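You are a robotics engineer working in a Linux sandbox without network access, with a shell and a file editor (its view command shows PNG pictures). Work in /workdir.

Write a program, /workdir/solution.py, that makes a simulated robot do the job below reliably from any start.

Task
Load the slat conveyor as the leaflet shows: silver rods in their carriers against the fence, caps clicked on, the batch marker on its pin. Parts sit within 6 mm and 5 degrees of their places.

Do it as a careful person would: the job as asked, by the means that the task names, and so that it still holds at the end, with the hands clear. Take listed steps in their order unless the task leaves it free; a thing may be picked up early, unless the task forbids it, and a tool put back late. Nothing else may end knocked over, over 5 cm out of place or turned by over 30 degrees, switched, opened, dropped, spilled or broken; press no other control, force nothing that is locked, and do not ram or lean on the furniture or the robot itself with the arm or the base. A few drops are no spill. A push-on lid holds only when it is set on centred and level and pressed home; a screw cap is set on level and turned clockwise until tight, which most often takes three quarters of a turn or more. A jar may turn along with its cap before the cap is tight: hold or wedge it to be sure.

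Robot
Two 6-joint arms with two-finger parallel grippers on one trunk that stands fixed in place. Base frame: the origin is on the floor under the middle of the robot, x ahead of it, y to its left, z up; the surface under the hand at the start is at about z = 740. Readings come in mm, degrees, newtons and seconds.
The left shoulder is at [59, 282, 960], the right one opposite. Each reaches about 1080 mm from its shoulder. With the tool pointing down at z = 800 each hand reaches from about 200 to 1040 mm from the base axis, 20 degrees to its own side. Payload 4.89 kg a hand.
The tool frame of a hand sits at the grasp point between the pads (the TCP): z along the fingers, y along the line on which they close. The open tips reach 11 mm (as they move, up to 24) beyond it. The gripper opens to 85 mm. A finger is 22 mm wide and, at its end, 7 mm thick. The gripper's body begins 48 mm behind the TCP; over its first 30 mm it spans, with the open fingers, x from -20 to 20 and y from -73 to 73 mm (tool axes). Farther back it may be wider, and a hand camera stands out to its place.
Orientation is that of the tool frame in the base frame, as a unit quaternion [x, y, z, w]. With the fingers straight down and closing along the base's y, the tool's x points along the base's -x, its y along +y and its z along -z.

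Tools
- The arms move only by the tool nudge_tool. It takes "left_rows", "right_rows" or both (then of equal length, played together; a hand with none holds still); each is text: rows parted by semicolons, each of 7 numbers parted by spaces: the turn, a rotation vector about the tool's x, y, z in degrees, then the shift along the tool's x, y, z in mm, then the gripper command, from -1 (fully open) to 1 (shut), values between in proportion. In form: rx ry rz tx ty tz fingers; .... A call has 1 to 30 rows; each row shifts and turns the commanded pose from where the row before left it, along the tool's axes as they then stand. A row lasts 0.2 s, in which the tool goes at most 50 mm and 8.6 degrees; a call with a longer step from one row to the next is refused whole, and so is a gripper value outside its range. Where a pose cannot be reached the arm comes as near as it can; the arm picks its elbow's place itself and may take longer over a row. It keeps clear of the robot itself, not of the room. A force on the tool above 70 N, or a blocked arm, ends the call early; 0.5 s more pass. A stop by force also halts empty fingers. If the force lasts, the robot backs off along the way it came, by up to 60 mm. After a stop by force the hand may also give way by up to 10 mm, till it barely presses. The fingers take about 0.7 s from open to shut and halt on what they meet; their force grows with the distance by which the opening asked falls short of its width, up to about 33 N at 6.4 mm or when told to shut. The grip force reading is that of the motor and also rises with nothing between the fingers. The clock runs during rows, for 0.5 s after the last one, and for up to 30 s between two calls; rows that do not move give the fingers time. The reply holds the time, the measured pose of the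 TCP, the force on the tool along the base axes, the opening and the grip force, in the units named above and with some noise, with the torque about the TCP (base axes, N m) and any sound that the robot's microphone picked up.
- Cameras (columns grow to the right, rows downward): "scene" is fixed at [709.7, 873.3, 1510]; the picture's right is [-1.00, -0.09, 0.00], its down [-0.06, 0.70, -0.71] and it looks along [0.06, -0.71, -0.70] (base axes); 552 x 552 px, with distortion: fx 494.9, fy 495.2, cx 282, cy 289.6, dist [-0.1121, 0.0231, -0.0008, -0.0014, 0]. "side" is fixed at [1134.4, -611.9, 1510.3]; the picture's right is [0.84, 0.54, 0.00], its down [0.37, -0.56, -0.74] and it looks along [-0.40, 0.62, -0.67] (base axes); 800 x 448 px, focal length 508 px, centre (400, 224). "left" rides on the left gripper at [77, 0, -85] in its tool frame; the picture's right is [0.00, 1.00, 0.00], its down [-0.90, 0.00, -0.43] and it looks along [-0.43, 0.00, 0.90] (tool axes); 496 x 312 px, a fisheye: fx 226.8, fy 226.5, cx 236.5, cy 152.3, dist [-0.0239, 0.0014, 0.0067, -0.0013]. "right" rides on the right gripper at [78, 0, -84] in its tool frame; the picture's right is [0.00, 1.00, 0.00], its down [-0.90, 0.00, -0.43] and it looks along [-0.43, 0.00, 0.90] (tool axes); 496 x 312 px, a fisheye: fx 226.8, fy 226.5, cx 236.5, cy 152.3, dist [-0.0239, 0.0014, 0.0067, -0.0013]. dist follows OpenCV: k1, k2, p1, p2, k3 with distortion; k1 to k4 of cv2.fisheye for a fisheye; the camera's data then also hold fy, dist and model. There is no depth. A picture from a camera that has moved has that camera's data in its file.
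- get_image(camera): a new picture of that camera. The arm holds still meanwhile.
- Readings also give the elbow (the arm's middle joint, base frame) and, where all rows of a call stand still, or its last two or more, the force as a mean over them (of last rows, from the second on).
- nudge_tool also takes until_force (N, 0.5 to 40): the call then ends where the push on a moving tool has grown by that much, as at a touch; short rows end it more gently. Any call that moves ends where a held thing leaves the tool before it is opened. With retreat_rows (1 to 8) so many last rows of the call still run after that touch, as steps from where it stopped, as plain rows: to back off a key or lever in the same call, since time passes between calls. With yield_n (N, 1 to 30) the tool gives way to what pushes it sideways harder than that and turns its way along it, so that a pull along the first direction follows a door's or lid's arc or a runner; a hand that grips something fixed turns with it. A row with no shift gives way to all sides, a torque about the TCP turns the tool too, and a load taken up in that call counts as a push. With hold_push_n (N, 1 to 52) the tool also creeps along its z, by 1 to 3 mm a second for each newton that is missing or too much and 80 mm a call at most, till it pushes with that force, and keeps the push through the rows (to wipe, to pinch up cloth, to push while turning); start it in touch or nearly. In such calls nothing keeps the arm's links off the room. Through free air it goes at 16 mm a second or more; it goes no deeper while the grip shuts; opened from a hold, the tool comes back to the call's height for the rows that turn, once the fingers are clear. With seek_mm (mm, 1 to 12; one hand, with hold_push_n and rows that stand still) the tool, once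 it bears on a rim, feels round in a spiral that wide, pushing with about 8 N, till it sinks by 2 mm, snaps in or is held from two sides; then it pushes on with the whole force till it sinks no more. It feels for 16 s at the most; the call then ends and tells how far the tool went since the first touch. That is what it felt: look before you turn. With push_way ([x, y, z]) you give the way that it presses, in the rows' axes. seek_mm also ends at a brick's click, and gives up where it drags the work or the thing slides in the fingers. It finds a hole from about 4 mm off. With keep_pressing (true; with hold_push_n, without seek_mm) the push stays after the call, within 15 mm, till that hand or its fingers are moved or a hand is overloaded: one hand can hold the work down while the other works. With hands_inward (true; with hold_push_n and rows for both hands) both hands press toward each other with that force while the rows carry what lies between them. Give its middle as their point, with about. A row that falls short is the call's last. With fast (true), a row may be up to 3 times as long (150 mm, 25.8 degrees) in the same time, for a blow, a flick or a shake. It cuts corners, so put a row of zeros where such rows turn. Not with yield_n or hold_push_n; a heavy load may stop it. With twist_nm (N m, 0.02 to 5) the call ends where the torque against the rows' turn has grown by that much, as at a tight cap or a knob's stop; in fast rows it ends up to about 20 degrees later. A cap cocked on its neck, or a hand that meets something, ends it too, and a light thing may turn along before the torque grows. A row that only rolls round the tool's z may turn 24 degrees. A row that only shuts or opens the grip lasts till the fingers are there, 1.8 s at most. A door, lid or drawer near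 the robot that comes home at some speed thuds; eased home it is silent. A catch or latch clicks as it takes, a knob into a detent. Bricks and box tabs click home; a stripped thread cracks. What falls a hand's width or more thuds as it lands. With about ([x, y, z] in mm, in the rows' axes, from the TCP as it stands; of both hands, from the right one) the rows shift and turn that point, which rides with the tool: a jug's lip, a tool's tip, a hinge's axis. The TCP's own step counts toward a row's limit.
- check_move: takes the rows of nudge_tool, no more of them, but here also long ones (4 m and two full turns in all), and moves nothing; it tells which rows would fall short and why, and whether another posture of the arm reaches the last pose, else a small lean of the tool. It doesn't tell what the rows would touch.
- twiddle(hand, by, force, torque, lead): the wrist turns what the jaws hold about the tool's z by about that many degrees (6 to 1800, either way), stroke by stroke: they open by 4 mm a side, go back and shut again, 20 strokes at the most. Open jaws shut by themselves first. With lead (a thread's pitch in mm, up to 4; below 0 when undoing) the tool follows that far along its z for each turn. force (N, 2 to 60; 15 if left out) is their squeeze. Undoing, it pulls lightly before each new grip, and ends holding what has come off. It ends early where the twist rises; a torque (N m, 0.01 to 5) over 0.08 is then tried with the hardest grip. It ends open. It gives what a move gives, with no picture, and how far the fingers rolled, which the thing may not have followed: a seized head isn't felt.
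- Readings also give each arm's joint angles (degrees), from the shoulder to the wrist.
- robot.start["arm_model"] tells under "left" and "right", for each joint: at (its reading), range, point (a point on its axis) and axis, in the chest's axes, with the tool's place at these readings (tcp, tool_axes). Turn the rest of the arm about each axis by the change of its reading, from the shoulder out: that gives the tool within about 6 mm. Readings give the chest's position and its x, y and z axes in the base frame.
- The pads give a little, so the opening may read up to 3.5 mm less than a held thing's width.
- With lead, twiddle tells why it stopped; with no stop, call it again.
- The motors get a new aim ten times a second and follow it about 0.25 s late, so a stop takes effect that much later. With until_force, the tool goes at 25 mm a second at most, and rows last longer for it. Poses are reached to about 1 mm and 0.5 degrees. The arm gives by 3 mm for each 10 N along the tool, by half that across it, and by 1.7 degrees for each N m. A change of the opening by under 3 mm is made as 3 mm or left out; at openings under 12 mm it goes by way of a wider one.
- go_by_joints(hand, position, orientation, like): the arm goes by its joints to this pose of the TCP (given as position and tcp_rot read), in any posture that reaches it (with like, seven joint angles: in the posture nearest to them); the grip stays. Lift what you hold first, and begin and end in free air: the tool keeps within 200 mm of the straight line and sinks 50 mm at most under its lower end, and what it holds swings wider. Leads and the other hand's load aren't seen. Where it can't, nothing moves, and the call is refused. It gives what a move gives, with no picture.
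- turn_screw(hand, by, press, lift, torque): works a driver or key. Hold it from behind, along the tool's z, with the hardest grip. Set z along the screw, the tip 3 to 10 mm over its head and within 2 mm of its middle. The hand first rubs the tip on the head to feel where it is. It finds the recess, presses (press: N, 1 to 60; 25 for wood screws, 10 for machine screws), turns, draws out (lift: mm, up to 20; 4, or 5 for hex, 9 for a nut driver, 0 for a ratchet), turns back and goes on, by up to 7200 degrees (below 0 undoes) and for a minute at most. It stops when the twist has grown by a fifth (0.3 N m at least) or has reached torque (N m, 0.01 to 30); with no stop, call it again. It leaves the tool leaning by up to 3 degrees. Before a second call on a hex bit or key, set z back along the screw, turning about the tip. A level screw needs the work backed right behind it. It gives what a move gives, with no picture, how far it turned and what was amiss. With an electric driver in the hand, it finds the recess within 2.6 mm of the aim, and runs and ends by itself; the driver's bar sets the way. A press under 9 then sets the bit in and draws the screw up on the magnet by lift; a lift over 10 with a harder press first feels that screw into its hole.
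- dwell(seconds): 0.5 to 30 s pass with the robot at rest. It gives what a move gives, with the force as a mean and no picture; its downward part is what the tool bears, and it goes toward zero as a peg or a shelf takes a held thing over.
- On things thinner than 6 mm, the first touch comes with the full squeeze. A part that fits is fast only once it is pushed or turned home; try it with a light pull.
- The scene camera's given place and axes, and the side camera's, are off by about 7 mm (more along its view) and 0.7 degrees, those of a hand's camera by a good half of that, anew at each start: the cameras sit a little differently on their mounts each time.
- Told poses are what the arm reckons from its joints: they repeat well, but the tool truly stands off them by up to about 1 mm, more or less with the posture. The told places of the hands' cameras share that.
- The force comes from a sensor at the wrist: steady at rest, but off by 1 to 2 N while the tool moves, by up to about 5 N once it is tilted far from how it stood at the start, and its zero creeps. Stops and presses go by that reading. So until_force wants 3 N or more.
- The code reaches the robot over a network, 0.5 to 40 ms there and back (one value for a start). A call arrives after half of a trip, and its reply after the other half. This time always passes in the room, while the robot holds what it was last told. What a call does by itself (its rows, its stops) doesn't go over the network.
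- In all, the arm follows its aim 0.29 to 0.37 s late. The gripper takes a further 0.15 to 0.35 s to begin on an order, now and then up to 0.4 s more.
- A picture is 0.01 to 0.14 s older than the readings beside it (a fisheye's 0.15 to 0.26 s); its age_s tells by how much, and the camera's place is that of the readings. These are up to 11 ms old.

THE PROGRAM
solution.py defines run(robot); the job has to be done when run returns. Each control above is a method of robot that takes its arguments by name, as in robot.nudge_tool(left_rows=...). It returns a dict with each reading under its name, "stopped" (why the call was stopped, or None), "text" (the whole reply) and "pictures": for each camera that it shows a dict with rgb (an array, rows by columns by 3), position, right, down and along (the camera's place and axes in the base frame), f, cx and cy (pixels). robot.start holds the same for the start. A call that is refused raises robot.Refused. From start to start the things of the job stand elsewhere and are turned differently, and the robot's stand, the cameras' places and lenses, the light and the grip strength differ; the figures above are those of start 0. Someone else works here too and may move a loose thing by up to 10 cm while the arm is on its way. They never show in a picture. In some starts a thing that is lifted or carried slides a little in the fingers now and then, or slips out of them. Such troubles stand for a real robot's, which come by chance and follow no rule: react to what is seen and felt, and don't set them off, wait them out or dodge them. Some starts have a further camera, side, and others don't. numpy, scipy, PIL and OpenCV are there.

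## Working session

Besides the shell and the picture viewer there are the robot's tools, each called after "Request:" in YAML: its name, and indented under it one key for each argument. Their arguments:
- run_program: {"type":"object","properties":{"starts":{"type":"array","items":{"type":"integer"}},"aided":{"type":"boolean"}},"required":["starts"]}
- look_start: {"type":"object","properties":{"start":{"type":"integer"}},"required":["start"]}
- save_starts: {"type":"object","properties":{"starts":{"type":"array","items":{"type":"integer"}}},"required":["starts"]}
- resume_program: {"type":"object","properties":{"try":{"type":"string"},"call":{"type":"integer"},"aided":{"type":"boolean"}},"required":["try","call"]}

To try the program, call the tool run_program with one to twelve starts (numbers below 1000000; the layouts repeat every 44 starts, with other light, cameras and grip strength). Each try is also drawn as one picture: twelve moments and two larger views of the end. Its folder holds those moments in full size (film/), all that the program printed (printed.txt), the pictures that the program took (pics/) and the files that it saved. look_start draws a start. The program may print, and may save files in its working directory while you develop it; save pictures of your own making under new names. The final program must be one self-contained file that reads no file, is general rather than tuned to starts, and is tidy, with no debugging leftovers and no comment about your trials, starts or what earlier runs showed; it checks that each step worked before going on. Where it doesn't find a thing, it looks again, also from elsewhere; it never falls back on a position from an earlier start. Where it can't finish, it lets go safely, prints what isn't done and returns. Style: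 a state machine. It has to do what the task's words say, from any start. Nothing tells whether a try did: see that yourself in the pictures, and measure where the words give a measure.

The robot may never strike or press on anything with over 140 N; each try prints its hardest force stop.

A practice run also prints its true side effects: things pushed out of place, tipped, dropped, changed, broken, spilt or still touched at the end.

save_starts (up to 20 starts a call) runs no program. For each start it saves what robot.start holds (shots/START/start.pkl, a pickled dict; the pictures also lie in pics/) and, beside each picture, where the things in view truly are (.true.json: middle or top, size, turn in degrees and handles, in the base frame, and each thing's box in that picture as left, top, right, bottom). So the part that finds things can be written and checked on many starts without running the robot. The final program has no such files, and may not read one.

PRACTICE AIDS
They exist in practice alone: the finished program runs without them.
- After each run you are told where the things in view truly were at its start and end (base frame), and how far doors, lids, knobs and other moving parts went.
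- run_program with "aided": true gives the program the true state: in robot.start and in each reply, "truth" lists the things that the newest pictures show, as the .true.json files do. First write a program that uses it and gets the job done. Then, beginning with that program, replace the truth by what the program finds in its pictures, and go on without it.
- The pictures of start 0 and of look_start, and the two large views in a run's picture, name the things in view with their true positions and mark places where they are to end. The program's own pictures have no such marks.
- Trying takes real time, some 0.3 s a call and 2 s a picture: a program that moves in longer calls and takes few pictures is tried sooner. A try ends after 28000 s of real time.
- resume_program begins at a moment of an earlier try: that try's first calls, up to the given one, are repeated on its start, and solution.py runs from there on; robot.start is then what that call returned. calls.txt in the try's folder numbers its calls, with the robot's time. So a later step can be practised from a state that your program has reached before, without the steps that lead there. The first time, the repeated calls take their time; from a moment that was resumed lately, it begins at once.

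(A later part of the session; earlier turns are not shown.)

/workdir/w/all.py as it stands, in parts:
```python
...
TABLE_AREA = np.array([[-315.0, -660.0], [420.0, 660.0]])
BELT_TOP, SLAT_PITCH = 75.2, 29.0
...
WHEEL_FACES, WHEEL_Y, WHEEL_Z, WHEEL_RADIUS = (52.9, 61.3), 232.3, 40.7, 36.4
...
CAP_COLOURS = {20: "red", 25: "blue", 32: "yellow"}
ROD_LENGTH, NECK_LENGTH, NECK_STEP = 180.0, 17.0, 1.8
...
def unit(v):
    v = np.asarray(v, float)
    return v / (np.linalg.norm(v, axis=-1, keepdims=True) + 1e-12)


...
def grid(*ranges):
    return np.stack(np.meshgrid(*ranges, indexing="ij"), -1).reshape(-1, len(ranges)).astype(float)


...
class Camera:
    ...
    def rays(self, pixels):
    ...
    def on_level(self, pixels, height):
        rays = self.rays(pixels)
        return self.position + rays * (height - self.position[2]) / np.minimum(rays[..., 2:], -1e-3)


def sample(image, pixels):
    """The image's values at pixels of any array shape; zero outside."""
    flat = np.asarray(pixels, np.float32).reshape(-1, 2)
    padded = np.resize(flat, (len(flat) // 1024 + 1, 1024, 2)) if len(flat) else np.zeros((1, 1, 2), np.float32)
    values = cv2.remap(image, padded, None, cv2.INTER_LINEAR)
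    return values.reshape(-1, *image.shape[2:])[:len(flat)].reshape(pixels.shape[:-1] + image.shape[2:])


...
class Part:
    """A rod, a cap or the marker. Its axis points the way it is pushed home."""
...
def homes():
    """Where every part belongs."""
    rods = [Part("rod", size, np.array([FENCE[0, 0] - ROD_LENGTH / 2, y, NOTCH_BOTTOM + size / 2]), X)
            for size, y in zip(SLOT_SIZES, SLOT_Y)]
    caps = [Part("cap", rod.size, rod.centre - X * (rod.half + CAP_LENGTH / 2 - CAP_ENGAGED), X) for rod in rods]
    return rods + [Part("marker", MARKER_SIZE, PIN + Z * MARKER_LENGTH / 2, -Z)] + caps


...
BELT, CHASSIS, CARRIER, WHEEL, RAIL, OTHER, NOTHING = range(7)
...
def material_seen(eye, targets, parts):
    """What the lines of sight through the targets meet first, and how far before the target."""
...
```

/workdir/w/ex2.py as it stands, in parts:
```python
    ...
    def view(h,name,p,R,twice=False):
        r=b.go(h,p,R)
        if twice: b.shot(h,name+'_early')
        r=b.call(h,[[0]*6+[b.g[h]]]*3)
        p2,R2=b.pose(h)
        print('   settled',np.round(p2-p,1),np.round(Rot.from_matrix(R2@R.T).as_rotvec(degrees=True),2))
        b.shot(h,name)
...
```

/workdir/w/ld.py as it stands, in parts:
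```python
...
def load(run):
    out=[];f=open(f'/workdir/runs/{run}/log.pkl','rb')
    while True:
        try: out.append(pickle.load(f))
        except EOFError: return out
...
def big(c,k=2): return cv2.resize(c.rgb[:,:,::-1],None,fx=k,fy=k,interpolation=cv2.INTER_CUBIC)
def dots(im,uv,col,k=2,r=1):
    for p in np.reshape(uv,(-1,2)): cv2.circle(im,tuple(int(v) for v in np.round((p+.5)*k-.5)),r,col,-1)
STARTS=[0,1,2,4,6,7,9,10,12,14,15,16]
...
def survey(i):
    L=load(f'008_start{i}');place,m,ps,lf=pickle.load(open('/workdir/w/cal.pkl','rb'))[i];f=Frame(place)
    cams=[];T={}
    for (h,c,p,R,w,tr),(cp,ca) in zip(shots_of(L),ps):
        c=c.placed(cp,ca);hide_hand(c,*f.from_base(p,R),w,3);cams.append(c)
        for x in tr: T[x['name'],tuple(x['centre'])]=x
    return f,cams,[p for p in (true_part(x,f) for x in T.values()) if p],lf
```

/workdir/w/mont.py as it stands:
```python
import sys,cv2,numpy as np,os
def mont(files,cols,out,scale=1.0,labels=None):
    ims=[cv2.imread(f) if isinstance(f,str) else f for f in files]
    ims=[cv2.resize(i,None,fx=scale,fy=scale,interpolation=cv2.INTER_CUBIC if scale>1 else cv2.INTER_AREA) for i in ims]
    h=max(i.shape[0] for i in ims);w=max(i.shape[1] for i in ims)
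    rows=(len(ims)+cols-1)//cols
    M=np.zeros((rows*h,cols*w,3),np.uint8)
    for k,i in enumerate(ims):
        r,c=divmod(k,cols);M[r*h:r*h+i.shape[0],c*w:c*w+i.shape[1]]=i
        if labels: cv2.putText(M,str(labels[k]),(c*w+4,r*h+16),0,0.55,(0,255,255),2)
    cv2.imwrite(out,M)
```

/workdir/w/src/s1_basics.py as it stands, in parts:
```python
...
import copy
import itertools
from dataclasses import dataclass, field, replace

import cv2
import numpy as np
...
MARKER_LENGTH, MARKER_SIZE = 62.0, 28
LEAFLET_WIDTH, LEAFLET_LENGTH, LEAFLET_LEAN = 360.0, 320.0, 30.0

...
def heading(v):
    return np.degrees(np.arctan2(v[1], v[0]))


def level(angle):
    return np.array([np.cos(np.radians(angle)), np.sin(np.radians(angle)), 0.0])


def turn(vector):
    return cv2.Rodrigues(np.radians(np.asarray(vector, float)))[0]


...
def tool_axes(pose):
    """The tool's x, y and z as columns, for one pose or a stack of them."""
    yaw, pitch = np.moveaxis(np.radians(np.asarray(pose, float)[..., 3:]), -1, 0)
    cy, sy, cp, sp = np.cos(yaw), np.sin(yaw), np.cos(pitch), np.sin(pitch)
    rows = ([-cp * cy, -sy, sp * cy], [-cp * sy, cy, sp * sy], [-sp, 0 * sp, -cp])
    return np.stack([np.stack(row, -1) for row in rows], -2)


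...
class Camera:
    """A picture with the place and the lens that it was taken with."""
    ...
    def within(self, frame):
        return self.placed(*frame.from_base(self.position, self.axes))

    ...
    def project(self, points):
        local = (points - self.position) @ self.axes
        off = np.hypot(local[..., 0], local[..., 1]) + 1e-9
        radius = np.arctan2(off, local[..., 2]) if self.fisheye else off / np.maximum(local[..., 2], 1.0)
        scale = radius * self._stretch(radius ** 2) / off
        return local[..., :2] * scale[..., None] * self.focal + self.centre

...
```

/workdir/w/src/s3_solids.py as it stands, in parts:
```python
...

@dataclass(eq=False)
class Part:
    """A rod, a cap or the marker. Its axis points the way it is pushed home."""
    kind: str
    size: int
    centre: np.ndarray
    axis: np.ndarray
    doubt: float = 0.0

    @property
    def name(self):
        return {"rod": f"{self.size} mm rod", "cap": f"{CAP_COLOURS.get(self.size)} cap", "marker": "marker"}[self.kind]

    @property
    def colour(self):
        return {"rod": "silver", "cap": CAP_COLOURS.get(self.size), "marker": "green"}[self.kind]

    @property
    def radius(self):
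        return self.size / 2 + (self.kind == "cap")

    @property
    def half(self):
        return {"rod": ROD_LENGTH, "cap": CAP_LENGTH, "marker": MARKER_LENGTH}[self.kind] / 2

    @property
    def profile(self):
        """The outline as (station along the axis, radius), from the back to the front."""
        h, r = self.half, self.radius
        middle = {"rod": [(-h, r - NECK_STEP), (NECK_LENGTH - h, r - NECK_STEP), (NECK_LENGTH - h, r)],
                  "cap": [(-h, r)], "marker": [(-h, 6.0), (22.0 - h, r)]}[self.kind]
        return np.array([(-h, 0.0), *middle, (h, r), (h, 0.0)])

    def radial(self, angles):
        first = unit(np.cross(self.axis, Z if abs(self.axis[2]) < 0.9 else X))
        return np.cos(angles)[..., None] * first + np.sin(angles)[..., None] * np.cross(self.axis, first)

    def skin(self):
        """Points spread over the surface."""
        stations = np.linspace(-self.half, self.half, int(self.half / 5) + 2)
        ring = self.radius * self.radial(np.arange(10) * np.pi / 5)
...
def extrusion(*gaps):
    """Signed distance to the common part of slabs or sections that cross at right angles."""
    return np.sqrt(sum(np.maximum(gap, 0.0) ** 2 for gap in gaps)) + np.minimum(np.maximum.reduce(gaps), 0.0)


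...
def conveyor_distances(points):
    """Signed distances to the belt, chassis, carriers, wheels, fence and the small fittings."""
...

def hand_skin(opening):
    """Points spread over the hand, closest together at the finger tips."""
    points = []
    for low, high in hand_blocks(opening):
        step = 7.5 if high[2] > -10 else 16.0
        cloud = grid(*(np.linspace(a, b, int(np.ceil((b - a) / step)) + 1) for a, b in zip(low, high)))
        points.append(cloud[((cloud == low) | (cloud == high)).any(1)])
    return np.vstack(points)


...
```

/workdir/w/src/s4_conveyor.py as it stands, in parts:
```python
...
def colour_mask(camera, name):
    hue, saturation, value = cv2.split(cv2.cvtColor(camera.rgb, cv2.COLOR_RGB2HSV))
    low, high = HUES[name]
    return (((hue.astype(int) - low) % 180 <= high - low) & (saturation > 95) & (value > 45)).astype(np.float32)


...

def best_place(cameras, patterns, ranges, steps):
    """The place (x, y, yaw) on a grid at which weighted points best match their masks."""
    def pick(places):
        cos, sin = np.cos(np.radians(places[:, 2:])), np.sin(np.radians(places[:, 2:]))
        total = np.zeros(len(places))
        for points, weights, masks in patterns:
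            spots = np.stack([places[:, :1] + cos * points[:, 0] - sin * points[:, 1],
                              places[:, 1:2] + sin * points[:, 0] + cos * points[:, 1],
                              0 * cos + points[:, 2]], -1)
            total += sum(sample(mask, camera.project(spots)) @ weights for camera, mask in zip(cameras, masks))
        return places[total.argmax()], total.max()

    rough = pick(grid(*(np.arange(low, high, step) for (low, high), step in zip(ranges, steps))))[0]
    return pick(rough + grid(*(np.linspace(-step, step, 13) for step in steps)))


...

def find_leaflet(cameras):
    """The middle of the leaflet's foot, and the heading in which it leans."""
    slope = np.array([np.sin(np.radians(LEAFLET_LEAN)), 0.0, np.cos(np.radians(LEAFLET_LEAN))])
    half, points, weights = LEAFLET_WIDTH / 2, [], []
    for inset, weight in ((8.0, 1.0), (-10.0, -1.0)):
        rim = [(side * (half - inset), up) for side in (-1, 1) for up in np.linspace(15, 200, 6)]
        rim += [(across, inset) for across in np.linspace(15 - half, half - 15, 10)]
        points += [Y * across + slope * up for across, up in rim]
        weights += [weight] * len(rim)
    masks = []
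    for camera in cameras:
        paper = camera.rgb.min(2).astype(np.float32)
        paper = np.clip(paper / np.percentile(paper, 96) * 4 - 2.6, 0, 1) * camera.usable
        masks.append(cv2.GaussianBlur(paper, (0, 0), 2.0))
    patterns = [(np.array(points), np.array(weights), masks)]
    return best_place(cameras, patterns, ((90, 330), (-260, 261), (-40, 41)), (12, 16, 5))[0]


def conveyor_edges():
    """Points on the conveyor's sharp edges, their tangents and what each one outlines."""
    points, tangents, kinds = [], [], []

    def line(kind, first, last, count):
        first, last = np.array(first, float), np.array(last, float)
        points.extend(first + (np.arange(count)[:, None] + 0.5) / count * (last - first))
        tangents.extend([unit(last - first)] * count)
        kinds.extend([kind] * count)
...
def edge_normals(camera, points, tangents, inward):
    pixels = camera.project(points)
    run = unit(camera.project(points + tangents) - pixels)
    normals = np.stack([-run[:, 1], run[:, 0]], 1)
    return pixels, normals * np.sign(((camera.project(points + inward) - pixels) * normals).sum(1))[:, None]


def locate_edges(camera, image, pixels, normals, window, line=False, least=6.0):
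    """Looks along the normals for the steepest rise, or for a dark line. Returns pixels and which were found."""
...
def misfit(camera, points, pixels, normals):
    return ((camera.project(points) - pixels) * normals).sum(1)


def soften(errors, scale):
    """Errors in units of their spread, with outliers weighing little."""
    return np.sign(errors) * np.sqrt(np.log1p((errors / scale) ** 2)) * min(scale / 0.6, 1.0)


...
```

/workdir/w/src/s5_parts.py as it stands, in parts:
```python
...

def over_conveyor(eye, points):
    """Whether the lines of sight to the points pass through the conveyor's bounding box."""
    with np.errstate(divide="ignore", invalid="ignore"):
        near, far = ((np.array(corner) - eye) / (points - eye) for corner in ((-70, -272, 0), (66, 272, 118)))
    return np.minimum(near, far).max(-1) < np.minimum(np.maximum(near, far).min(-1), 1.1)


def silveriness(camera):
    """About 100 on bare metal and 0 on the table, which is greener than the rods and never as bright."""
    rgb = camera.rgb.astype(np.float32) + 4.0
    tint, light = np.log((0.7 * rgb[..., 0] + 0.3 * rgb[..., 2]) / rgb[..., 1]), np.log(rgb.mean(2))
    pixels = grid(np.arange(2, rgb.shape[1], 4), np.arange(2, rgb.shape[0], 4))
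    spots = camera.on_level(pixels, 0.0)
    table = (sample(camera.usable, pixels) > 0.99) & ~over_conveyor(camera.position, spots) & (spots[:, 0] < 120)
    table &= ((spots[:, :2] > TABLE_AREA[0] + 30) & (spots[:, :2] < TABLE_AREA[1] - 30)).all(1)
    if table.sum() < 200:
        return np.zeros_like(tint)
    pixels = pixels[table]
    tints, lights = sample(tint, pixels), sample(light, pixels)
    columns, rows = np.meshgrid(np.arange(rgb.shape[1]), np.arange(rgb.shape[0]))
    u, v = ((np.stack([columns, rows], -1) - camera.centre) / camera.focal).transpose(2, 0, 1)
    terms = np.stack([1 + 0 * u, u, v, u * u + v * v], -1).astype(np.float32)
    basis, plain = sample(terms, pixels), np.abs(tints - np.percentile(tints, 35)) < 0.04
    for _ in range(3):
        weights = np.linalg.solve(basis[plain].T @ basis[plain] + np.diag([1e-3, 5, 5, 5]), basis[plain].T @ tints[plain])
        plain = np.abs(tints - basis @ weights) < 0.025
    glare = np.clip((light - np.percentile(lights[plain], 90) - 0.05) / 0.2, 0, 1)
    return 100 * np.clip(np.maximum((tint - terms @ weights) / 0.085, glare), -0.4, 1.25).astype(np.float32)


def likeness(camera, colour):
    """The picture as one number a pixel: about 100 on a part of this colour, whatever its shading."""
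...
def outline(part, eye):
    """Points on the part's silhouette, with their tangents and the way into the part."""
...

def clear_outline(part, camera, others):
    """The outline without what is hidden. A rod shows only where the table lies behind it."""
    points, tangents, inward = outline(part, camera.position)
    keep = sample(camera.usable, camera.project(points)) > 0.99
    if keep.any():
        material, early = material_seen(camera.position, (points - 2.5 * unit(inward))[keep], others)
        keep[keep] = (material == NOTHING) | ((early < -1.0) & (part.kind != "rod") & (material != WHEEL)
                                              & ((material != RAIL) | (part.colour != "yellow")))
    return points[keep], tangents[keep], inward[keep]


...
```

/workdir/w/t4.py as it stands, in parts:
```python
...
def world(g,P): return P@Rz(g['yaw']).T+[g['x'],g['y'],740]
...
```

```bash
cd /workdir/w && python3 - <<'EOF'
import re
def sub(f,a,b,n=1):
    s=open(f).read(); assert s.count(a)>=1,(f,a); open(f,'w').write(s.replace(a,b))
sub('src/s1_basics.py','360.0, 320.0, 30.0','420.0, 300.0, 30.0')
sub('src/s1_basics.py','from dataclasses import dataclass, field, replace\n','from dataclasses import dataclass, field, replace\nfrom enum import Enum, auto\n')
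sub('src/s3_solids.py','    doubt: float = 0.0\n','    evidence: float = 0.0\n')
sub('src/s3_solids.py','''    """A rod, a cap or the marker. Its axis points the way it is pushed home."""''','''    """A rod, a cap or the marker. Its axis points the way it is pushed home, as far as the evidence goes."""''')
sub('src/s3_solids.py','''    def radial(self, angles):''','''    @property
    def upright(self):
        return abs(self.axis[2]) > 0.9

    @property
    def drop(self):
        """How far the lowest point lies under the centre."""
        return self.half * abs(self.axis[2]) + self.radius * np.linalg.norm(self.axis[:2])

    def like(self, other):
        return (self.kind, self.size) == (other.kind, other.size)

    def radial(self, angles):''')
sub('src/s3_solids.py','Z if abs(self.axis[2]) < 0.9 else X','X if self.upright else Z')
s=open('src/s3_solids.py').read()
i=s.index('@dataclass\nclass World')
s=s[:i]+'''@dataclass
class World:
    """Everything that the hand must keep clear of. The leaflet is the middle of its foot and its heading."""
    leaflet: np.ndarray
    parts: list = field(default_factory=list)

    def without(self, part):
        return World(self.leaflet, [other for other in self.parts if other is not part])

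    def plus(self, *parts):
        return World(self.leaflet, [*self.parts, *parts])

    def leaflet_gaps(self, points):
        """How far points lie before the leaflet's face, beside it and above it."""
        offset, lean = points - np.r_[self.leaflet[:2], 0.0], np.radians(LEAFLET_LEAN)
        return (offset @ (Z * np.sin(lean) - level(self.leaflet[2]) * np.cos(lean)),
                np.abs(offset @ level(self.leaflet[2] + 90)) - LEAFLET_WIDTH / 2,
                points[..., 2] - LEAFLET_LENGTH * np.cos(lean))

    def behind_leaflet(self, eye, points):
        before, beyond = self.leaflet_gaps(eye)[0], self.leaflet_gaps(points)[0]
        share = np.clip(before / np.maximum(before - beyond, 1e-6), 0.0, 1.0)
        return extrusion(*self.leaflet_gaps(eye + share[:, None] * (points - eye))) < 12.0

    def distance(self, points):
        """Distance to the nearest thing other than the table; the leaflet counts with a margin."""
        low, high = points.min(0) - 130.0, points.max(0) + 130.0
        near = [part for part in self.parts if (part.centre > low).all() and (part.centre < high).all()]
        return np.minimum.reduce([extrusion(*self.leaflet_gaps(points)) - 12.0, *conveyor_distances(points),
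                                  *(part.distance(points) for part in near)])

    def clearance(self, poses, skin):
        """The least gap between the scene and a skin that rides with the tool through the poses."""
        poses = np.atleast_2d(poses)
        points = (poses[:, None, :3] + skin @ np.swapaxes(tool_axes(poses), 1, 2)).reshape(-1, 3)
        if points[:, 2].min() < 1.0:
            return points[:, 2].min() - 1.0
        points = points[(points[:, 2] < 200.0) | (points[:, 0] > 100.0)]
        return min(60.0, self.distance(points).min()) if len(points) else 60.0
'''
s=s.replace('def hand_skin(opening):','@functools.lru_cache\ndef hand_skin(opening):')
open('src/s3_solids.py','w').write(s)
sub('src/s1_basics.py','import itertools\n','import functools\nimport itertools\n')
s=open('src/s4_conveyor.py').read()
i=s.index('def find_leaflet');j=s.index('def conveyor_edges')
s=s[:i]+'''def find_leaflet(cameras):
    """The middle of the leaflet's foot, and the heading in which it leans."""
    slope = np.array([np.sin(np.radians(LEAFLET_LEAN)), 0.0, np.cos(np.radians(LEAFLET_LEAN))])
    half, points, weights = LEAFLET_WIDTH / 2, [], []
    for inset, weight in ((7.0, 1.0), (-10.0, -1.0)):
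        rim = [(side * (half - inset), up) for side in (-1, 1) for up in np.linspace(20, LEAFLET_LENGTH - 20, 7)]
        rim += [(across, up) for across in np.linspace(20 - half, half - 20, 8) for up in (inset, LEAFLET_LENGTH - inset)]
        points += [Y * across + slope * up for across, up in rim]
        weights += [weight] * len(rim)
    masks = []
    for camera in cameras:
        paper = camera.rgb.min(2).astype(np.float32)
        paper = np.clip(paper / np.percentile(paper, 96) * 4 - 2.6, 0, 1) * camera.usable
        masks.append(cv2.GaussianBlur(paper, (0, 0), 2.0))
    patterns = [(np.array(points), np.array(weights), masks)]
    return best_place(cameras, patterns, ((90, 330), (-260, 261), (-40, 41)), (12, 16, 5))[0]


'''+s[j:]
open('src/s4_conveyor.py','w').write(s)
EOF
cat > v2.py <<'EOF'
from ld import *
ims=[];res=pickle.load(open('cal.pkl','rb'))
for i in STARTS:
    f,cams,T,lf=survey(i);L=load(f'008_start{i}');t=time.time()
    sc=Camera(L[0][2]['pictures']['scene']).within(f)
    lf=find_leaflet([sc]+[cams[k] for k in (2,4,5,8,10,11)])
    res[i]=(*res[i][:3],lf)
    slope=np.array([.5,0,.866])
    P=np.array([Y*a+slope*u for a in(-210,210) for u in np.linspace(0,300,30)]+[Y*a+slope*u for u in(0,300) for a in np.linspace(-210,210,30)])@turn(Z*lf[2]).T+np.r_[lf[:2],0]
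    c=cams[5] if i in(4,12,16) else sc
    im=big(c,1);dots(im,c.project(P),(0,0,255),1)
    ims.append(im[60:400,0:330] if c is sc else im[:,80:410]);print(i,lf,find_leaflet([cams[k] for k in (2,4,5,8,10,11)]),round(time.time()-t,1))
mont(ims,4,'m1.png',1);pickle.dump(res,open('cal.pkl','wb'))
print(L[0][2]['arm_model']['left']['range'])
EOF
python3 v2.py
```

```text
0 [150.   126.67 -10.  ] [146.   129.33 -11.67] 0.7
1 [144.   100.     6.67] [136.   108.     3.33] 0.6
2 [190.   -54.67  -9.17] [198.   -57.33  -7.5 ] 0.6
4 [188.   -57.33   9.17] [224.   -52.     8.33] 0.6
6 [186.   -33.33  -5.83] [198.   -36.    -4.17] 0.6
7 [214.  116.  -17.5] [210.   118.67 -16.67] 0.6
9 [ 174.   -134.67   -5.  ] [ 140.   -137.33    0.  ] 0.6
10 [206.    73.33 -11.67] [224.    73.33  -9.17] 0.6
12 [ 200.   -118.67    1.67] [ 204.   -121.33    3.33] 0.6
14 [194.    -6.67 -12.5 ] [180.    -6.67 -13.33] 0.6
15 [188.     1.33   0.83] [184.    14.67   3.33] 0.6
16 [114.    78.67   0.  ] [110.    81.33  -1.67] 0.6
[[-170.0, 170.0], [-95.0, 112.0], [0.0, 0.0], [2.0, 164.0], [-66.0, 273.0], [-170.0, 170.0], [-175.0, 175.0]]
```

View /workdir/w/m1.png

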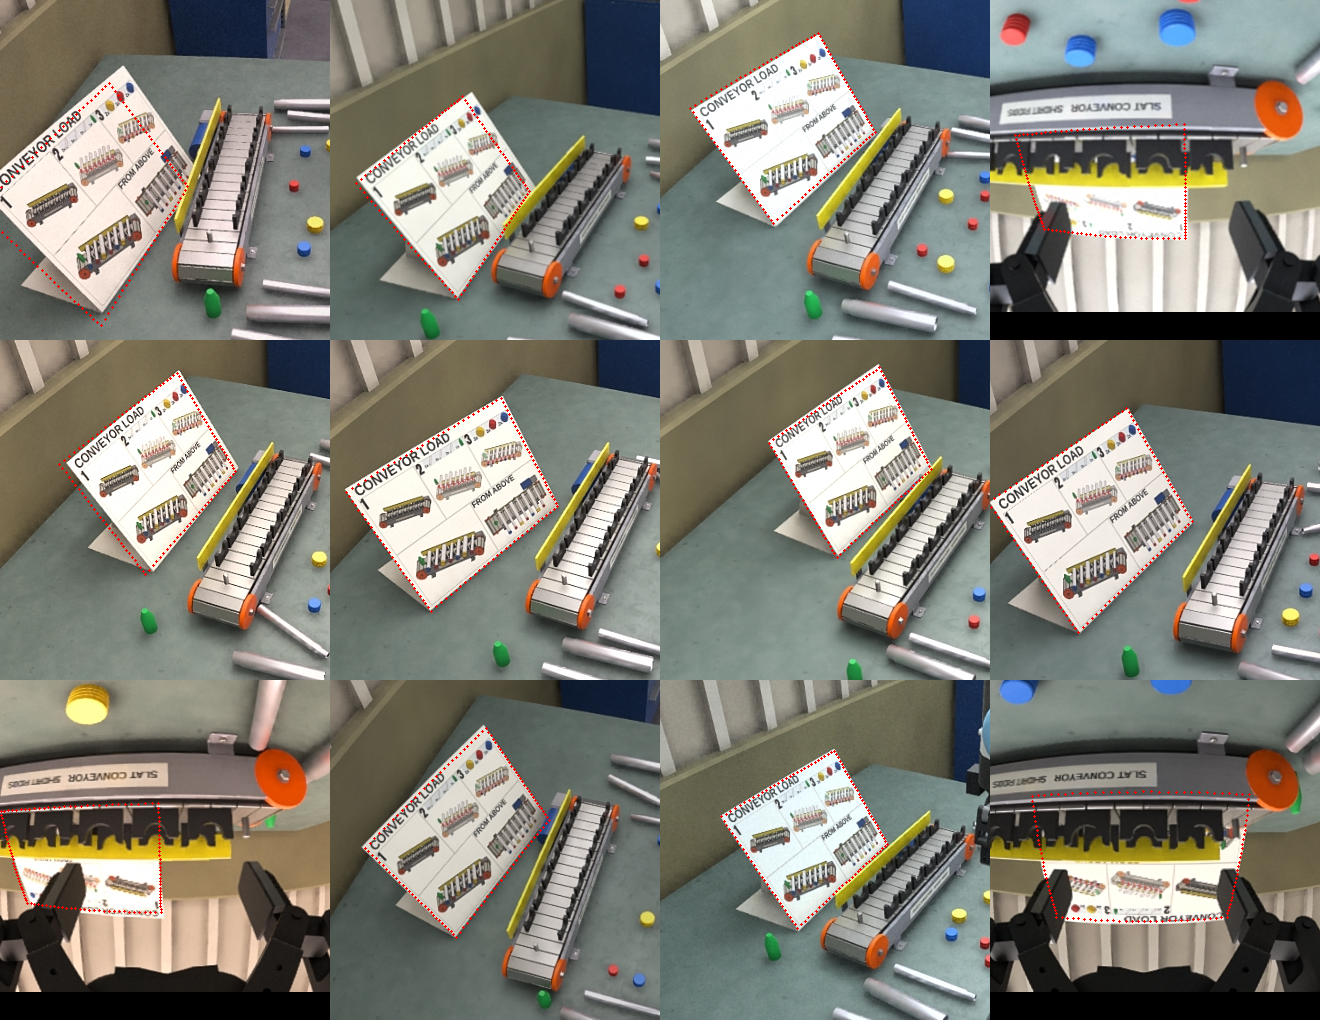

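```bash
cd /workdir/w && python3 - <<'EOF'
def sub(f,a,b,n=1):
    s=open(f).read(); assert s.count(a)>=1,(f,a); open(f,'w').write(s.replace(a,b))
f4,f5='src/s4_conveyor.py','src/s5_parts.py'
s=open(f5).read()
i=s.index('def over_conveyor');j=s.index('def silveriness')
oc=s[i:j];open(f5,'w').write(s[:i]+s[j:])
sub(f4,'def best_place(','''def pixel_grid(camera):
    return np.stack(np.meshgrid(np.arange(camera.rgb.shape[1]), np.arange(camera.rgb.shape[0])), -1).astype(float)


'''+oc.replace('(66, 272, 118)','(66, 272, 125)')+'def best_place(')
sub(f4,'''    rough = pick(grid(*(np.arange(low, high, step) for (low, high), step in zip(ranges, steps))))[0]
    return pick(rough + grid(*(np.linspace(-step, step, 13) for step in steps)))
''','''    place, score = pick(grid(*(np.arange(low, high, step) for (low, high), step in zip(ranges, steps))))
    for width in (2.0, 1.0, 0.5):
        place, score = pick(place + width * grid(*(np.linspace(-step, step, 11) for step in steps)))
    return place, score
''')
sub(f4,'''        paper = np.clip(paper / np.percentile(paper, 96) * 4 - 2.6, 0, 1) * camera.usable
''','''        paper = np.clip(paper / np.percentile(paper, 96) * 8 - 5.6, -1, 1) * camera.usable
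        paper[over_conveyor(camera.position, camera.position + 2000 * camera.rays(pixel_grid(camera)))] = 0.0
''')
sub(f5,'''    columns, rows = np.meshgrid(np.arange(rgb.shape[1]), np.arange(rgb.shape[0]))
    u, v = ((np.stack([columns, rows], -1) - camera.centre) / camera.focal).transpose(2, 0, 1)
''','''    u, v = ((pixel_grid(camera) - camera.centre) / camera.focal).transpose(2, 0, 1)
''')
s=open(f5).read()
i=s.index('def clear_outline')
s=s[:i]+'''def clear_outline(part, camera, world):
    """The outline without what is hidden, or lies before a thing of much the same look."""
    points, tangents, inward = outline(part, camera.position)
    keep = sample(camera.usable, camera.project(points)) > 0.99
    if part.kind == "rod":
        keep &= ~world.behind_leaflet(camera.position, points + 400 * unit(points - camera.position))
    if keep.any():
        near = [other for other in world.parts if np.linalg.norm(other.centre - part.centre) < 260]
        material, early = material_seen(camera.position, (points - 2.5 * unit(inward))[keep], near)
        keep[keep] = (material == NOTHING) | ((early < -1.0) & (part.kind != "rod") & (material != WHEEL)
                                              & ((material != RAIL) | (part.colour != "yellow")))
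    return points[keep], tangents[keep], inward[keep]


@dataclass
class Fit:
    """A part as fitted, the share of its outline that was found, and the outline's bulges along its axis."""
    part: Part
    quality: float = 0.0
    count: int = 0
    growth: float = 0.0
    stations: np.ndarray = field(default_factory=lambda: np.zeros(0))
    bulges: np.ndarray = field(default_factory=lambda: np.zeros(0))


def fit_part(part, cameras, world, shifts, turns, windows=(6.0, 3.0, 2.0), growth=0.5):
    """Moves a part until its outline matches the pictures. Shifts and turns are its freedoms, by their spreads."""
    shifts, turns = np.reshape(shifts, (-1, 3)), np.reshape(turns, (-1, 3))

    def placed(values):
        rotation = turn(values[len(shifts):-1] @ turns)
        return replace(part, centre=part.centre + values[:len(shifts)] @ shifts, axis=rotation @ part.axis), rotation

    def errors(values):
        moved, rotation = placed(values)
        return np.concatenate([misfit(camera, moved.centre + (local + values[-1] * growth * outward) @ rotation.T,
                                      pixels, normals) for camera, local, outward, pixels, normals in matches])

    values = np.zeros(len(shifts) + len(turns) + 1)
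    for window in windows:
        (moved, rotation), matches, count = placed(values), [], 0
        for camera in cameras:
            points, tangents, inward = clear_outline(moved, camera, world)
            if len(points) >= 8:
                outward = -unit(inward)
                scale = camera.focal[0] / np.linalg.norm(moved.centre - camera.position)
                pixels, normals = edge_normals(camera, points + values[-1] * growth * outward, tangents, inward)
                pixels, found = locate_edges(camera, likeness(camera, part.colour), pixels, normals,
                                             max(window * scale, 1.5), least=7.0)
                matches.append((camera, (points - moved.centre)[found] @ rotation, outward[found] @ rotation,
                                pixels[found], normals[found]))
                count += len(points)
        if sum(len(match[1]) for match in matches) < 8:
            return Fit(part, count=count)
        values = least_squares(lambda v: np.r_[soften(errors(v), max(window / 3, 0.7)), v], values, max_nfev=10).x
    error = errors(values)
    local, outward = (np.vstack([match[i] for match in matches]) for i in (1, 2))
    pixel = np.concatenate([np.full(len(match[1]), np.linalg.norm(moved.centre - match[0].position) / match[0].focal[0])
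                            for match in matches])
    flank = np.abs(outward @ part.axis) < 0.1
    return Fit(placed(values)[0], (np.abs(error) < np.maximum(1.0, 0.7 / pixel)).sum() / count, count,
               values[-1] * growth, (local @ part.axis)[flank], -(error * pixel)[flank])


def seeing(cameras, part, most=4):
    """The nearest cameras that have the part, or one of its ends, in view."""
    chosen = {}
    for station in (-70, 0, 70) if part.kind == "rod" else (0,):
        point = part.centre + station * part.axis
        able = [camera for camera in cameras if sample(camera.usable, camera.project(point[None]))[0] > 0.5]
        able.sort(key=lambda camera: np.linalg.norm(camera.position - point))
        chosen.update({id(camera): camera for camera in able[:most]})
    return list(chosen.values())


def fit_resting(part, cameras, world, windows=(6.0, 3.0, 2.0), growth=0.5):
    """Fits a part that lies or stands at a known height."""
    turns = [] if part.upright else [Z * min(20.0, 300.0 / part.half)]
    return fit_part(part, cameras, world, [5.0 * X, 5.0 * Y], turns, windows, growth)


class PlainRod(Part):
    """A rod whose necked end is left open."""

    @property
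    def profile(self):
        return np.array([(-self.half, 0.0), (-self.half, self.radius), (self.half, self.radius), (self.half, 0.0)])


def plain(rod):
    return PlainRod(**vars(rod))


def necked(fit):
    """The rod of a plain fit, turned so that its slimmer end is at the back."""
    def step(side):
        depth = ROD_LENGTH / 2 - side * fit.stations
        tip, shank = fit.bulges[depth < 14.5], fit.bulges[(depth > 21) & (depth < 48)]
        return np.median(shank) - np.median(tip) if min(len(tip), len(shank)) >= 3 else NECK_STEP / 2

    evidence = fit.part.evidence + step(-1) - step(1)
    return Part("rod", fit.part.size, fit.part.centre, fit.part.axis * (1 if evidence >= 0 else -1), abs(evidence))


def rod_candidates(cameras, world, cell=3.0):
    """Middles and axes of long silver streaks on the table, best first."""
    xs, ys = (np.arange(low, high, cell) for low, high in TABLE_AREA.T)
    spots = grid(xs, ys, [12.0])
    total, weight = np.zeros(len(spots)), np.zeros(len(spots))
    for camera in cameras:
        pixels = camera.project(spots)
        trust = (sample(camera.usable, pixels) > 0.99) & ~over_conveyor(camera.position, spots)
        trust &= ~world.behind_leaflet(camera.position, spots)
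        trust = trust * (300.0 / np.linalg.norm(spots - camera.position, axis=1)) ** 4
        total += trust * np.clip(sample(likeness(camera, "silver"), pixels) / 100, 0, 1)
        weight += trust
    silver = np.where(weight > 0.05, total / (weight + 1e-9), 0.4).reshape(len(xs), len(ys)).astype(np.float32)
    offsets = grid(np.arange(-36, 37), np.arange(-36, 37)) * cell
    angles, scores = np.arange(0.0, 180.0, 3.0), []
    for angle in angles:
        along, across = np.abs(offsets @ level(angle)[:2]), np.abs(offsets @ level(angle + 90)[:2])
        core = (along < 88) & (across < 8)
        flanks = (along < 88) & (across > 17) & (across < 26)
        tips = (along > 94) & (along < 105) & (across < 8)
        kernel = (core / core.sum() - 0.8 * flanks / flanks.sum() - 0.2 * tips / tips.sum()).reshape(73, 73)
        scores.append(cv2.filter2D(silver, -1, kernel.astype(np.float32), borderType=cv2.BORDER_REPLICATE))
    best, way = np.max(scores, 0).ravel(), angles[np.argmax(scores, 0).ravel()]
    found = []
    while best.max() > 0.3 and len(found) < 12:
        at = best.argmax()
        found.append(PlainRod("rod", 25, spots[at], level(way[at])))
        best[found[-1].distance(spots) < 8.0] = 0.0
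    return found


def overlaps(part, others):
    core = part.centre + np.linspace(-0.8, 0.8, 9)[:, None] * part.half * part.axis
    return any(other.distance(core).min() < 0.4 * part.radius for other in others)


def best_apart(fits, models, world):
    """The best fits that overlap nothing, one at most for each of the models."""
    models, parts = list(models), []
    for fit in sorted(fits, key=lambda fit: -fit.quality):
        model = next((model for model in models if model.like(fit.part)), None)
        if model and not overlaps(fit.part, world.parts + parts):
            models.remove(model)
            parts.append(necked(fit) if model.kind == "rod" else fit.part)
            parts[-1].dbg = (fit.quality, fit.count, fit.growth)  #DEV
    return parts


def find_rods(models, cameras, world):
    """The rods that lie on the table."""
    fits = []
    for rough in rod_candidates(cameras, world):
        views = seeing(cameras, rough, 3)
        rough = fit_resting(rough, views, world, (8.0, 4.0), growth=4.0).part
        sized = [fit_resting(replace(rough, size=size, centre=np.r_[rough.centre[:2], size / 2]), views, world,
                             (4.0, 3.5), growth=0.05) for size in CAP_COLOURS]
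        fits.append(max(sized, key=lambda fit: fit.quality))
    return best_apart([fit for fit in fits if fit.quality > 0.45 and fit.count > 60], models, world)


def colour_candidates(part, cameras, world):
    """Places at which several pictures agree on a patch of the part's colour."""
    masks = [colour_mask(camera, part.colour) * camera.usable for camera in cameras]
    rest = min(part.half, part.radius)
    spots = []
    for camera, mask in zip(cameras, masks):
        _, _, stats, middles = cv2.connectedComponentsWithStats(mask.astype(np.uint8))
        for area, middle in zip(stats[1:, cv2.CC_STAT_AREA], middles[1:]):
            for height in {rest, part.half, BELT_TOP + rest} if area > 25 else ():
                spot = camera.on_level(middle, height)
                full = 4 * part.radius * part.half * (camera.focal[0] / np.linalg.norm(spot - camera.position)) ** 2
                on_table = (spot[:2] > TABLE_AREA[0] - 15).all() and (spot[:2] < TABLE_AREA[1]).all()
                on_belt = abs(spot[0]) < 50 and abs(spot[1]) < WHEEL_Y + 10
                if 0.2 < area / full < 2.6 and on_table and on_belt == (height > BELT_TOP):
                    spots.append(spot)
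    spots, votes = np.reshape(spots, (-1, 3)), 0.0
    spots = spots[World(world.leaflet).distance(spots) > 0.0] if len(spots) else spots
    for camera, mask in zip(cameras, masks):
        pixels = camera.project(spots)
        open_view = (sample(camera.usable, pixels) > 0.99) & (material_seen(camera.position, spots, world.parts)[1] < 5)
        votes = votes + open_view * (2 * sample(cv2.GaussianBlur(mask, (0, 0), 2.0), pixels) - 1)
    found = []
    for at in np.argsort(-votes + spots[:, 2] / 200):
        if votes[at] > 0.5 and all(np.linalg.norm(spots[at] - spot) > 1.6 * part.radius for spot in found):
            found.append(spots[at])
    return found


def find_coloured(models, cameras, world):
    """The caps of one colour, or the marker, standing or lying."""
    model, fits = models[0], []
    for spot in colour_candidates(model, cameras, world):
        floor = 0.0 if spot[2] < BELT_TOP else BELT_TOP
        standing = replace(model, centre=np.r_[spot[:2], floor + model.half], axis=-Z)
        views = seeing(cameras, standing)
        tries = [fit_resting(standing, views, world)]
        if tries[0].quality < 0.8:
            tries += [fit_resting(replace(model, centre=np.r_[spot[:2], floor + model.radius], axis=level(angle)),
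                                  views, world) for angle in range(0, 180 if model.kind == "cap" else 360, 30)]
        fits.append(max(tries, key=lambda fit: fit.quality))
    return best_apart([fit for fit in fits if fit.quality > 0.5 and fit.count > 30], models, world)


def find_loose(models, cameras, world):
    """Those of the wanted parts that lie about."""
    found = []
    for colour in dict.fromkeys(model.colour for model in models):
        alike = [model for model in models if model.colour == colour]
        found += (find_rods if colour == "silver" else find_coloured)(alike, cameras, world.plus(*found))
    return found
'''
open(f5,'w').write(s)
EOF
cat > p1.py <<'EOF'
from ld import *
E=[];EC=[]
for i in STARTS:
    f,cams,T,lf=survey(i);t=time.time()
    P=find_loose(homes(),cams,World(lf))
    print('start',i,len(P),'t %.1f'%(time.time()-t))
    for p in P:
        q=min([x for x in T if x.kind==p.kind],key=lambda x:np.linalg.norm(x.centre-p.centre));d=p.centre-q.centre
        ang=np.degrees(np.arccos(np.clip(p.axis@q.axis,-1,1)))
        if p.kind=='rod':
            row=[d@q.axis,d@np.cross(Z,q.axis),ang,*p.dbg[:3],p.evidence*np.sign(p.axis@q.axis)];E.append(row)
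        else: row=[*d[:2],ang,*p.dbg];EC.append(row)
        if p.size!=q.size or np.abs(row[:3]).max()>2 or row[3]<(.58 if p.kind=='rod' else .75) or (p.kind=='rod' and row[-1]<.7): print('  ',p.name,q.name,p.centre,np.array(row))
for A in(np.array(E),np.array(EC)): print(np.percentile(A,[0,5,50,95,100],axis=0))
EOF
python3 v2.py; python3 p1.py
```

```text
0 [ 96.  136.8 -12.5] [130.8 136.8 -16. ] 1.1
1 [130.8 103.2   2.5] [130.8 109.6   2. ] 1.0
2 [189.6 -55.2  -9. ] [195.6 -56.8  -8.5] 0.9
4 [187.2 -60.    9. ] [226.8 -52.    8. ] 0.9
6 [184.8 -36.   -5. ] [195.6 -34.4  -4.5] 0.9
7 [216.  116.  -18.5] [220.8 116.  -14.5] 0.9
9 [ 172.8 -133.6   -5.5] [ 148.8 -136.8   -1. ] 0.9
10 [206.4  72.8 -11.5] [224.4  72.8  -9.5] 0.9
12 [ 180. -124.   10.] [ 204.  -122.4    4. ] 0.9
14 [193.2  -7.2 -12. ] [180.   -7.2 -13. ] 0.9
15 [189.6   2.4   0.5] [181.2  15.2   3. ] 1.0
16 [114.   79.2  -0.5] [99.6 85.6 -3.5] 1.0
[[-170.0, 170.0], [-95.0, 112.0], [0.0, 0.0], [2.0, 164.0], [-66.0, 273.0], [-170.0, 170.0], [-175.0, 175.0]]
start 0 15 t 9.5
   20 mm rod 20 mm rod [-197.14  472.54   10.  ] [  1.26   1.15 179.78   0.77 382.    -0.06  -1.11]
   20 mm rod 20 mm rod [-120.77 -274.72   10.  ] [  0.83  -1.03 179.4    0.73 429.    -0.02  -2.18]
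   32 mm rod 32 mm rod [-145.4 -394.3   16. ] [  1.71  -0.57 179.61   0.72 380.    -0.06  -0.61]
   25 mm rod 25 mm rod [-187.11 -334.66   12.5 ] [  0.62   0.19 179.78   0.7  498.    -0.02  -1.63]
   32 mm rod 32 mm rod [-173.2   311.06   16.  ] [  0.19  -1.84 179.62   0.68 377.    -0.01  -0.97]
   20 mm rod 20 mm rod [-192.08  252.86   10.  ] [  1.55   1.8  179.8    0.67 417.    -0.05  -0.97]
   25 mm rod 25 mm rod [-153.02  372.59   12.5 ] [  1.93   0.57 179.96   0.63 273.    -0.03  -2.01]
start 1 15 t 6.3
   25 mm rod 25 mm rod [-126.54  367.88   12.5 ] [ -0.35  -0.99   0.37   0.68 370.    -0.05   0.1 ]
   20 mm rod 20 mm rod [-203.45 -264.85   10.  ] [ -0.02   0.9  179.9    0.65 489.    -0.07  -1.18]
   25 mm rod 25 mm rod [-171.87 -363.22   12.5 ] [  0.51  -0.29 179.79   0.65 413.    -0.07  -1.37]
   20 mm rod 20 mm rod [-137.82  451.82   10.  ] [  0.58  -1.06 179.86   0.64 408.    -0.02  -1.43]
   20 mm rod 20 mm rod [-170.5   245.75   10.  ] [  1.07  -0.15 179.66   0.64 386.    -0.01  -1.53]
   32 mm rod 32 mm rod [-151.36 -449.72   16.  ] [  0.77   0.73 179.65   0.6  382.    -0.05  -1.38]
   32 mm rod 32 mm rod [-212.74  296.91   16.  ] [  1.25   1.13 179.82   0.55 436.    -0.01  -2.08]
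start 2 15 t 7.9
   20 mm rod 20 mm rod [-196.13  470.38   10.  ] [  1.76  -1.06 179.43   0.77 380.    -0.04  -0.99]
   25 mm rod 25 mm rod [-140.39  371.72   12.5 ] [  1.44  -0.77 179.97   0.76 372.    -0.03  -2.21]
   32 mm rod 32 mm rod [-139.42 -388.71   16.  ] [  1.07  -0.93 179.19   0.69 368.    -0.03  -0.61]
   20 mm rod 20 mm rod [-184.01  234.48   10.  ] [  1.81   0.31 179.63   0.68 519.    -0.06  -1.19]
   25 mm rod 25 mm rod [-136.1  -328.14   12.5 ] [  1.34   0.62 179.73   0.68 382.     0.01  -1.06]
   20 mm rod 20 mm rod [-153.99 -249.51   10.  ] [  0.67   0.63 179.62   0.67 460.    -0.02  -0.86]
   32 mm rod 32 mm rod [-124.33  300.01   16.  ] [ -0.52   0.34 179.79   0.62 518.    -0.    -2.16]
   yellow cap yellow cap [-183.43  140.88    9.  ] [  0.34   0.62   0.     0.71 184.     0.63]
start 4 14 t 11.6
   20 mm rod 20 mm rod [-169.48  442.56   10.  ] [  0.67  -0.72 179.77   0.75 378.    -0.04  -1.73]
   25 mm rod 25 mm rod [-187.24  353.61   12.5 ] [  0.57  -1.89 179.73   0.66 410.    -0.03  -2.03]
   20 mm rod 20 mm rod [-182.    250.19   10.  ] [  0.93  -0.27 179.98   0.63 400.    -0.01  -1.17]
   32 mm rod 32 mm rod [ -81.   -440.39   16.  ] [  0.63  -0.98 179.63   0.6  399.    -0.07  -0.96]
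   25 mm rod 25 mm rod [-153.62 -335.73   12.5 ] [  1.48   0.67 179.88   0.58 337.    -0.02  -3.16]
   32 mm rod 32 mm rod [-205.03  298.42   16.  ] [  0.17   1.03 179.95   0.56 507.    -0.02  -0.93]
   20 mm rod 20 mm rod [-134.88 -283.9    10.  ] [  0.79   1.4  179.86   0.52 361.    -0.03  -1.73]
   red cap red cap [-243.75  -12.3    11.  ] [ -0.79   0.23  90.     0.82 150.    -0.32]
   yellow cap yellow cap [-158.07 -213.72    9.  ] [ -0.07  -1.17   0.     0.69 184.     0.31]
start 6 15 t 7.2
   20 mm rod 20 mm rod [-168.11  476.28   10.  ] [  0.44   1.44 179.93   0.75 380.    -0.02  -1.95]
   25 mm rod 25 mm rod [-183.79  383.72   12.5 ] [  0.47   0.43 179.73   0.7  410.    -0.05  -2.01]
   20 mm rod 20 mm rod [-203.84 -256.23   10.  ] [  0.42  -0.52 179.73   0.68 509.    -0.01  -1.44]
   32 mm rod 32 mm rod [-155.45  319.93   16.  ] [  1.14  -0.75 179.72   0.65 540.    -0.03  -0.89]
   20 mm rod 20 mm rod [-149.73  227.9    10.  ] [  0.86   2.08 179.74   0.65 476.    -0.03  -2.64]
   25 mm rod 25 mm rod [ -95.23 -337.18   12.5 ] [  1.1    0.71 179.72   0.61 412.    -0.02  -2.01]
   32 mm rod 32 mm rod [-106.04 -410.01   16.  ] [  1.67  -0.59 179.47   0.59 377.    -0.06  -1.09]
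start 7 15 t 6.7
   20 mm rod 20 mm rod [-135.47 -242.23   10.  ] [  0.03  -0.69 179.8    0.7  427.    -0.06  -1.23]
   20 mm rod 20 mm rod [-52.79 504.1   10.  ] [  0.13   1.23 179.65   0.69 433.     0.01  -2.36]
   25 mm rod 25 mm rod [ -76.81 -329.34   12.5 ] [  1.99   0.52 179.56   0.64 433.    -0.04  -1.52]
   32 mm rod 32 mm rod [-153.66 -410.41   16.  ] [ -0.16  -0.43 179.87   0.64 344.    -0.09  -1.44]
   20 mm rod 20 mm rod [-182.15  251.35   10.  ] [  1.47   2.18 179.15   0.53 501.    -0.02  -1.53]
   32 mm rod 32 mm rod [-128.08  296.84   16.  ] [  0.49   0.28 179.46   0.47 438.     0.02  -1.22]
   25 mm rod 25 mm rod [-110.67  362.72   12.5 ] [  0.93   0.56 179.18   0.45 328.    -0.02  -1.96]
start 9 15 t 9.7
   20 mm rod 20 mm rod [-83.75 471.33  10.  ] [ -0.93   0.98 179.82   0.69 415.    -0.1   -2.15]
   20 mm rod 20 mm rod [-176.44  236.84   10.  ] [ -0.2    0.63 179.41   0.65 434.    -0.02  -1.81]
   25 mm rod 25 mm rod [-203.34  375.85   12.5 ] [ -0.51  -0.49 179.98   0.65 382.    -0.12  -0.95]
   20 mm rod 20 mm rod [-168.27 -259.79   10.  ] [  0.38   0.08 179.83   0.64 488.    -0.1   -1.34]
   32 mm rod 32 mm rod [ -88.28 -435.82   16.  ] [  0.22   0.72 179.63   0.61 390.    -0.05  -1.13]
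   32 mm rod 32 mm rod [-158.08  292.91   16.  ] [  2.02   0.27 179.91   0.56 520.    -0.04  -0.19]
   25 mm rod 25 mm rod [-140.9  -346.01   12.5 ] [  1.27  -0.08 179.58   0.51 300.    -0.04  -0.68]
   yellow cap yellow cap [-225.2    23.41    9.  ] [ -0.25   0.04   0.     0.54 157.     0.53]
start 10 15 t 7.4
   25 mm rod 25 mm rod [-98.39 391.07  12.5 ] [  0.41   0.12 179.75   0.7  413.    -0.04  -1.61]
   20 mm rod 20 mm rod [-209.08  226.05   10.  ] [  0.88   0.98 179.96   0.7  435.    -0.06  -1.16]
   20 mm rod 20 mm rod [-75.86 458.69  10.  ] [ -0.03   0.76 179.6    0.69 448.    -0.02  -1.24]
   25 mm rod 25 mm rod [-143.4  -347.19   12.5 ] [  1.    -0.28 179.42   0.67 433.    -0.06  -0.58]
   20 mm rod 25 mm rod [327.86 263.44  10.  ] [ 428.92 -119.69   10.28    0.67   78.      0.      0.86]
   32 mm rod 32 mm rod [-167.36  306.75   16.  ] [  0.59  -0.66 178.9    0.63 487.    -0.06  -1.09]
   32 mm rod 32 mm rod [-148.62 -470.22   16.  ] [  0.16   0.18 179.74   0.62 411.    -0.08  -1.8 ]
start 12 15 t 8.2
   20 mm rod 20 mm rod [-165.39  176.05   10.  ] [  1.42  -0.01 179.57   0.72 504.    -0.    -2.28]
   20 mm rod 20 mm rod [-207.61  471.93   10.  ] [  0.1   -0.92 179.77   0.72 361.    -0.05  -2.08]
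   32 mm rod 25 mm rod [ 316.07 -310.62   16.  ] [479.41  20.89   9.84   0.68  76.    -0.     1.7 ]
   32 mm rod 32 mm rod [-160.4  -436.03   16.  ] [ -0.02   0.87 179.61   0.67 421.    -0.05  -2.  ]
   20 mm rod 20 mm rod [-200.57 -265.91   10.  ] [ -0.08   0.68 179.37   0.65 474.    -0.03  -1.41]
   25 mm rod 25 mm rod [-162.7  -322.24   12.5 ] [  0.96   0.06 179.93   0.64 456.    -0.02  -1.66]
   25 mm rod 25 mm rod [-172.24  375.67   12.5 ] [  0.22  -1.05 179.83   0.6  412.    -0.1   -1.71]
start 14 15 t 8.7
   20 mm rod 20 mm rod [-79.76 474.56  10.  ] [  0.18   0.75 179.49   0.72 426.    -0.03  -1.39]
   25 mm rod 25 mm rod [ -80.21 -375.41   12.5 ] [  0.34  -0.11 179.96   0.7  453.    -0.06  -1.64]
   25 mm rod 25 mm rod [-155.36  380.88   12.5 ] [  0.5    0.14 179.41   0.67 411.    -0.04  -1.63]
   20 mm rod 20 mm rod [-210.55  249.79   10.  ] [  0.24   1.05 179.66   0.67 526.    -0.05  -0.91]
   20 mm rod 20 mm rod [-182.34 -281.06   10.  ] [  0.79  -0.2  179.32   0.63 469.    -0.05  -1.6 ]
   32 mm rod 32 mm rod [-174.79  315.17   16.  ] [  1.    -0.3  179.55   0.62 469.    -0.04  -0.68]
   32 mm rod 32 mm rod [ -70.43 -484.16   16.  ] [  1.96   1.01 179.75   0.62 429.    -0.08  -0.75]
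start 15 15 t 6.5
   20 mm rod 20 mm rod [-51.63 510.45  10.  ] [  0.22  -0.01 179.93   0.78 432.    -0.06  -2.08]
   25 mm rod 25 mm rod [-163.05 -337.72   12.5 ] [  1.03  -0.56 179.49   0.72 533.    -0.04  -2.11]
   20 mm rod 20 mm rod [-187.05  231.5    10.  ] [  0.54  -0.37 179.83   0.71 529.    -0.08  -2.07]
   20 mm rod 20 mm rod [-151.68 -285.52   10.  ] [  0.61   1.35 179.95   0.7  482.    -0.04  -1.14]
   25 mm rod 25 mm rod [-149.86  382.13   12.5 ] [  0.23  -1.66 179.53   0.68 406.    -0.1   -1.5 ]
   32 mm rod 32 mm rod [ -77.93 -445.14   16.  ] [  0.61   1.67 179.82   0.68 423.    -0.07  -2.07]
   32 mm rod 32 mm rod [-163.55  308.21   16.  ] [  1.11   0.7  179.98   0.61 483.    -0.07  -1.16]
start 16 15 t 10.0
   20 mm rod 20 mm rod [-202.11  449.48   10.  ] [  1.09   0.32 179.55   0.76 436.    -0.1   -1.52]
   25 mm rod 32 mm rod [193.12 281.57  12.5 ] [-344.46  -18.05  174.05    0.73  131.     -0.     -0.77]
   20 mm rod 20 mm rod [-151.26 -264.47   10.  ] [  1.26  -0.7  179.46   0.68 485.    -0.07  -1.21]
   25 mm rod 25 mm rod [-134.53 -361.55   12.5 ] [  0.62  -0.02 179.67   0.66 405.    -0.06  -1.03]
   20 mm rod 20 mm rod [-178.28  247.79   10.  ] [  0.74   2.07 179.49   0.65 454.    -0.01  -0.87]
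   32 mm rod 32 mm rod [-152.69  306.35   16.  ] [  1.78  -0.43 179.9    0.63 390.    -0.02  -1.66]
   32 mm rod 32 mm rod [ -95.14 -454.6    16.  ] [  1.02   0.31 179.35   0.61 429.    -0.08  -1.08]
   yellow cap yellow cap [-221.93    9.89    9.  ] [  0.1    0.18   0.     0.64 129.     0.52]
[[-344.46 -119.69    0.37    0.45   76.     -0.12   -3.16]
 [  -0.33   -1.57  178.93    0.54  304.2    -0.1    -2.2 ]
 [   0.67    0.16  179.72    0.67  422.     -0.04   -1.4 ]
 [   1.96    1.78  179.96    0.76  519.85   -0.     -0.58]
 [ 479.41   20.89  179.98    0.78  540.      0.02    1.7 ]]
[[ -1.54  -1.44   0.     0.54 110.    -0.46]
 [ -1.04  -1.25   0.     0.82 153.7   -0.28]
 [ -0.07   0.09   0.     0.97 184.     0.25]
 [  0.94   1.01   0.     1.   235.     0.89]
 [  1.34   1.44  90.     1.   280.     1.03]]
```

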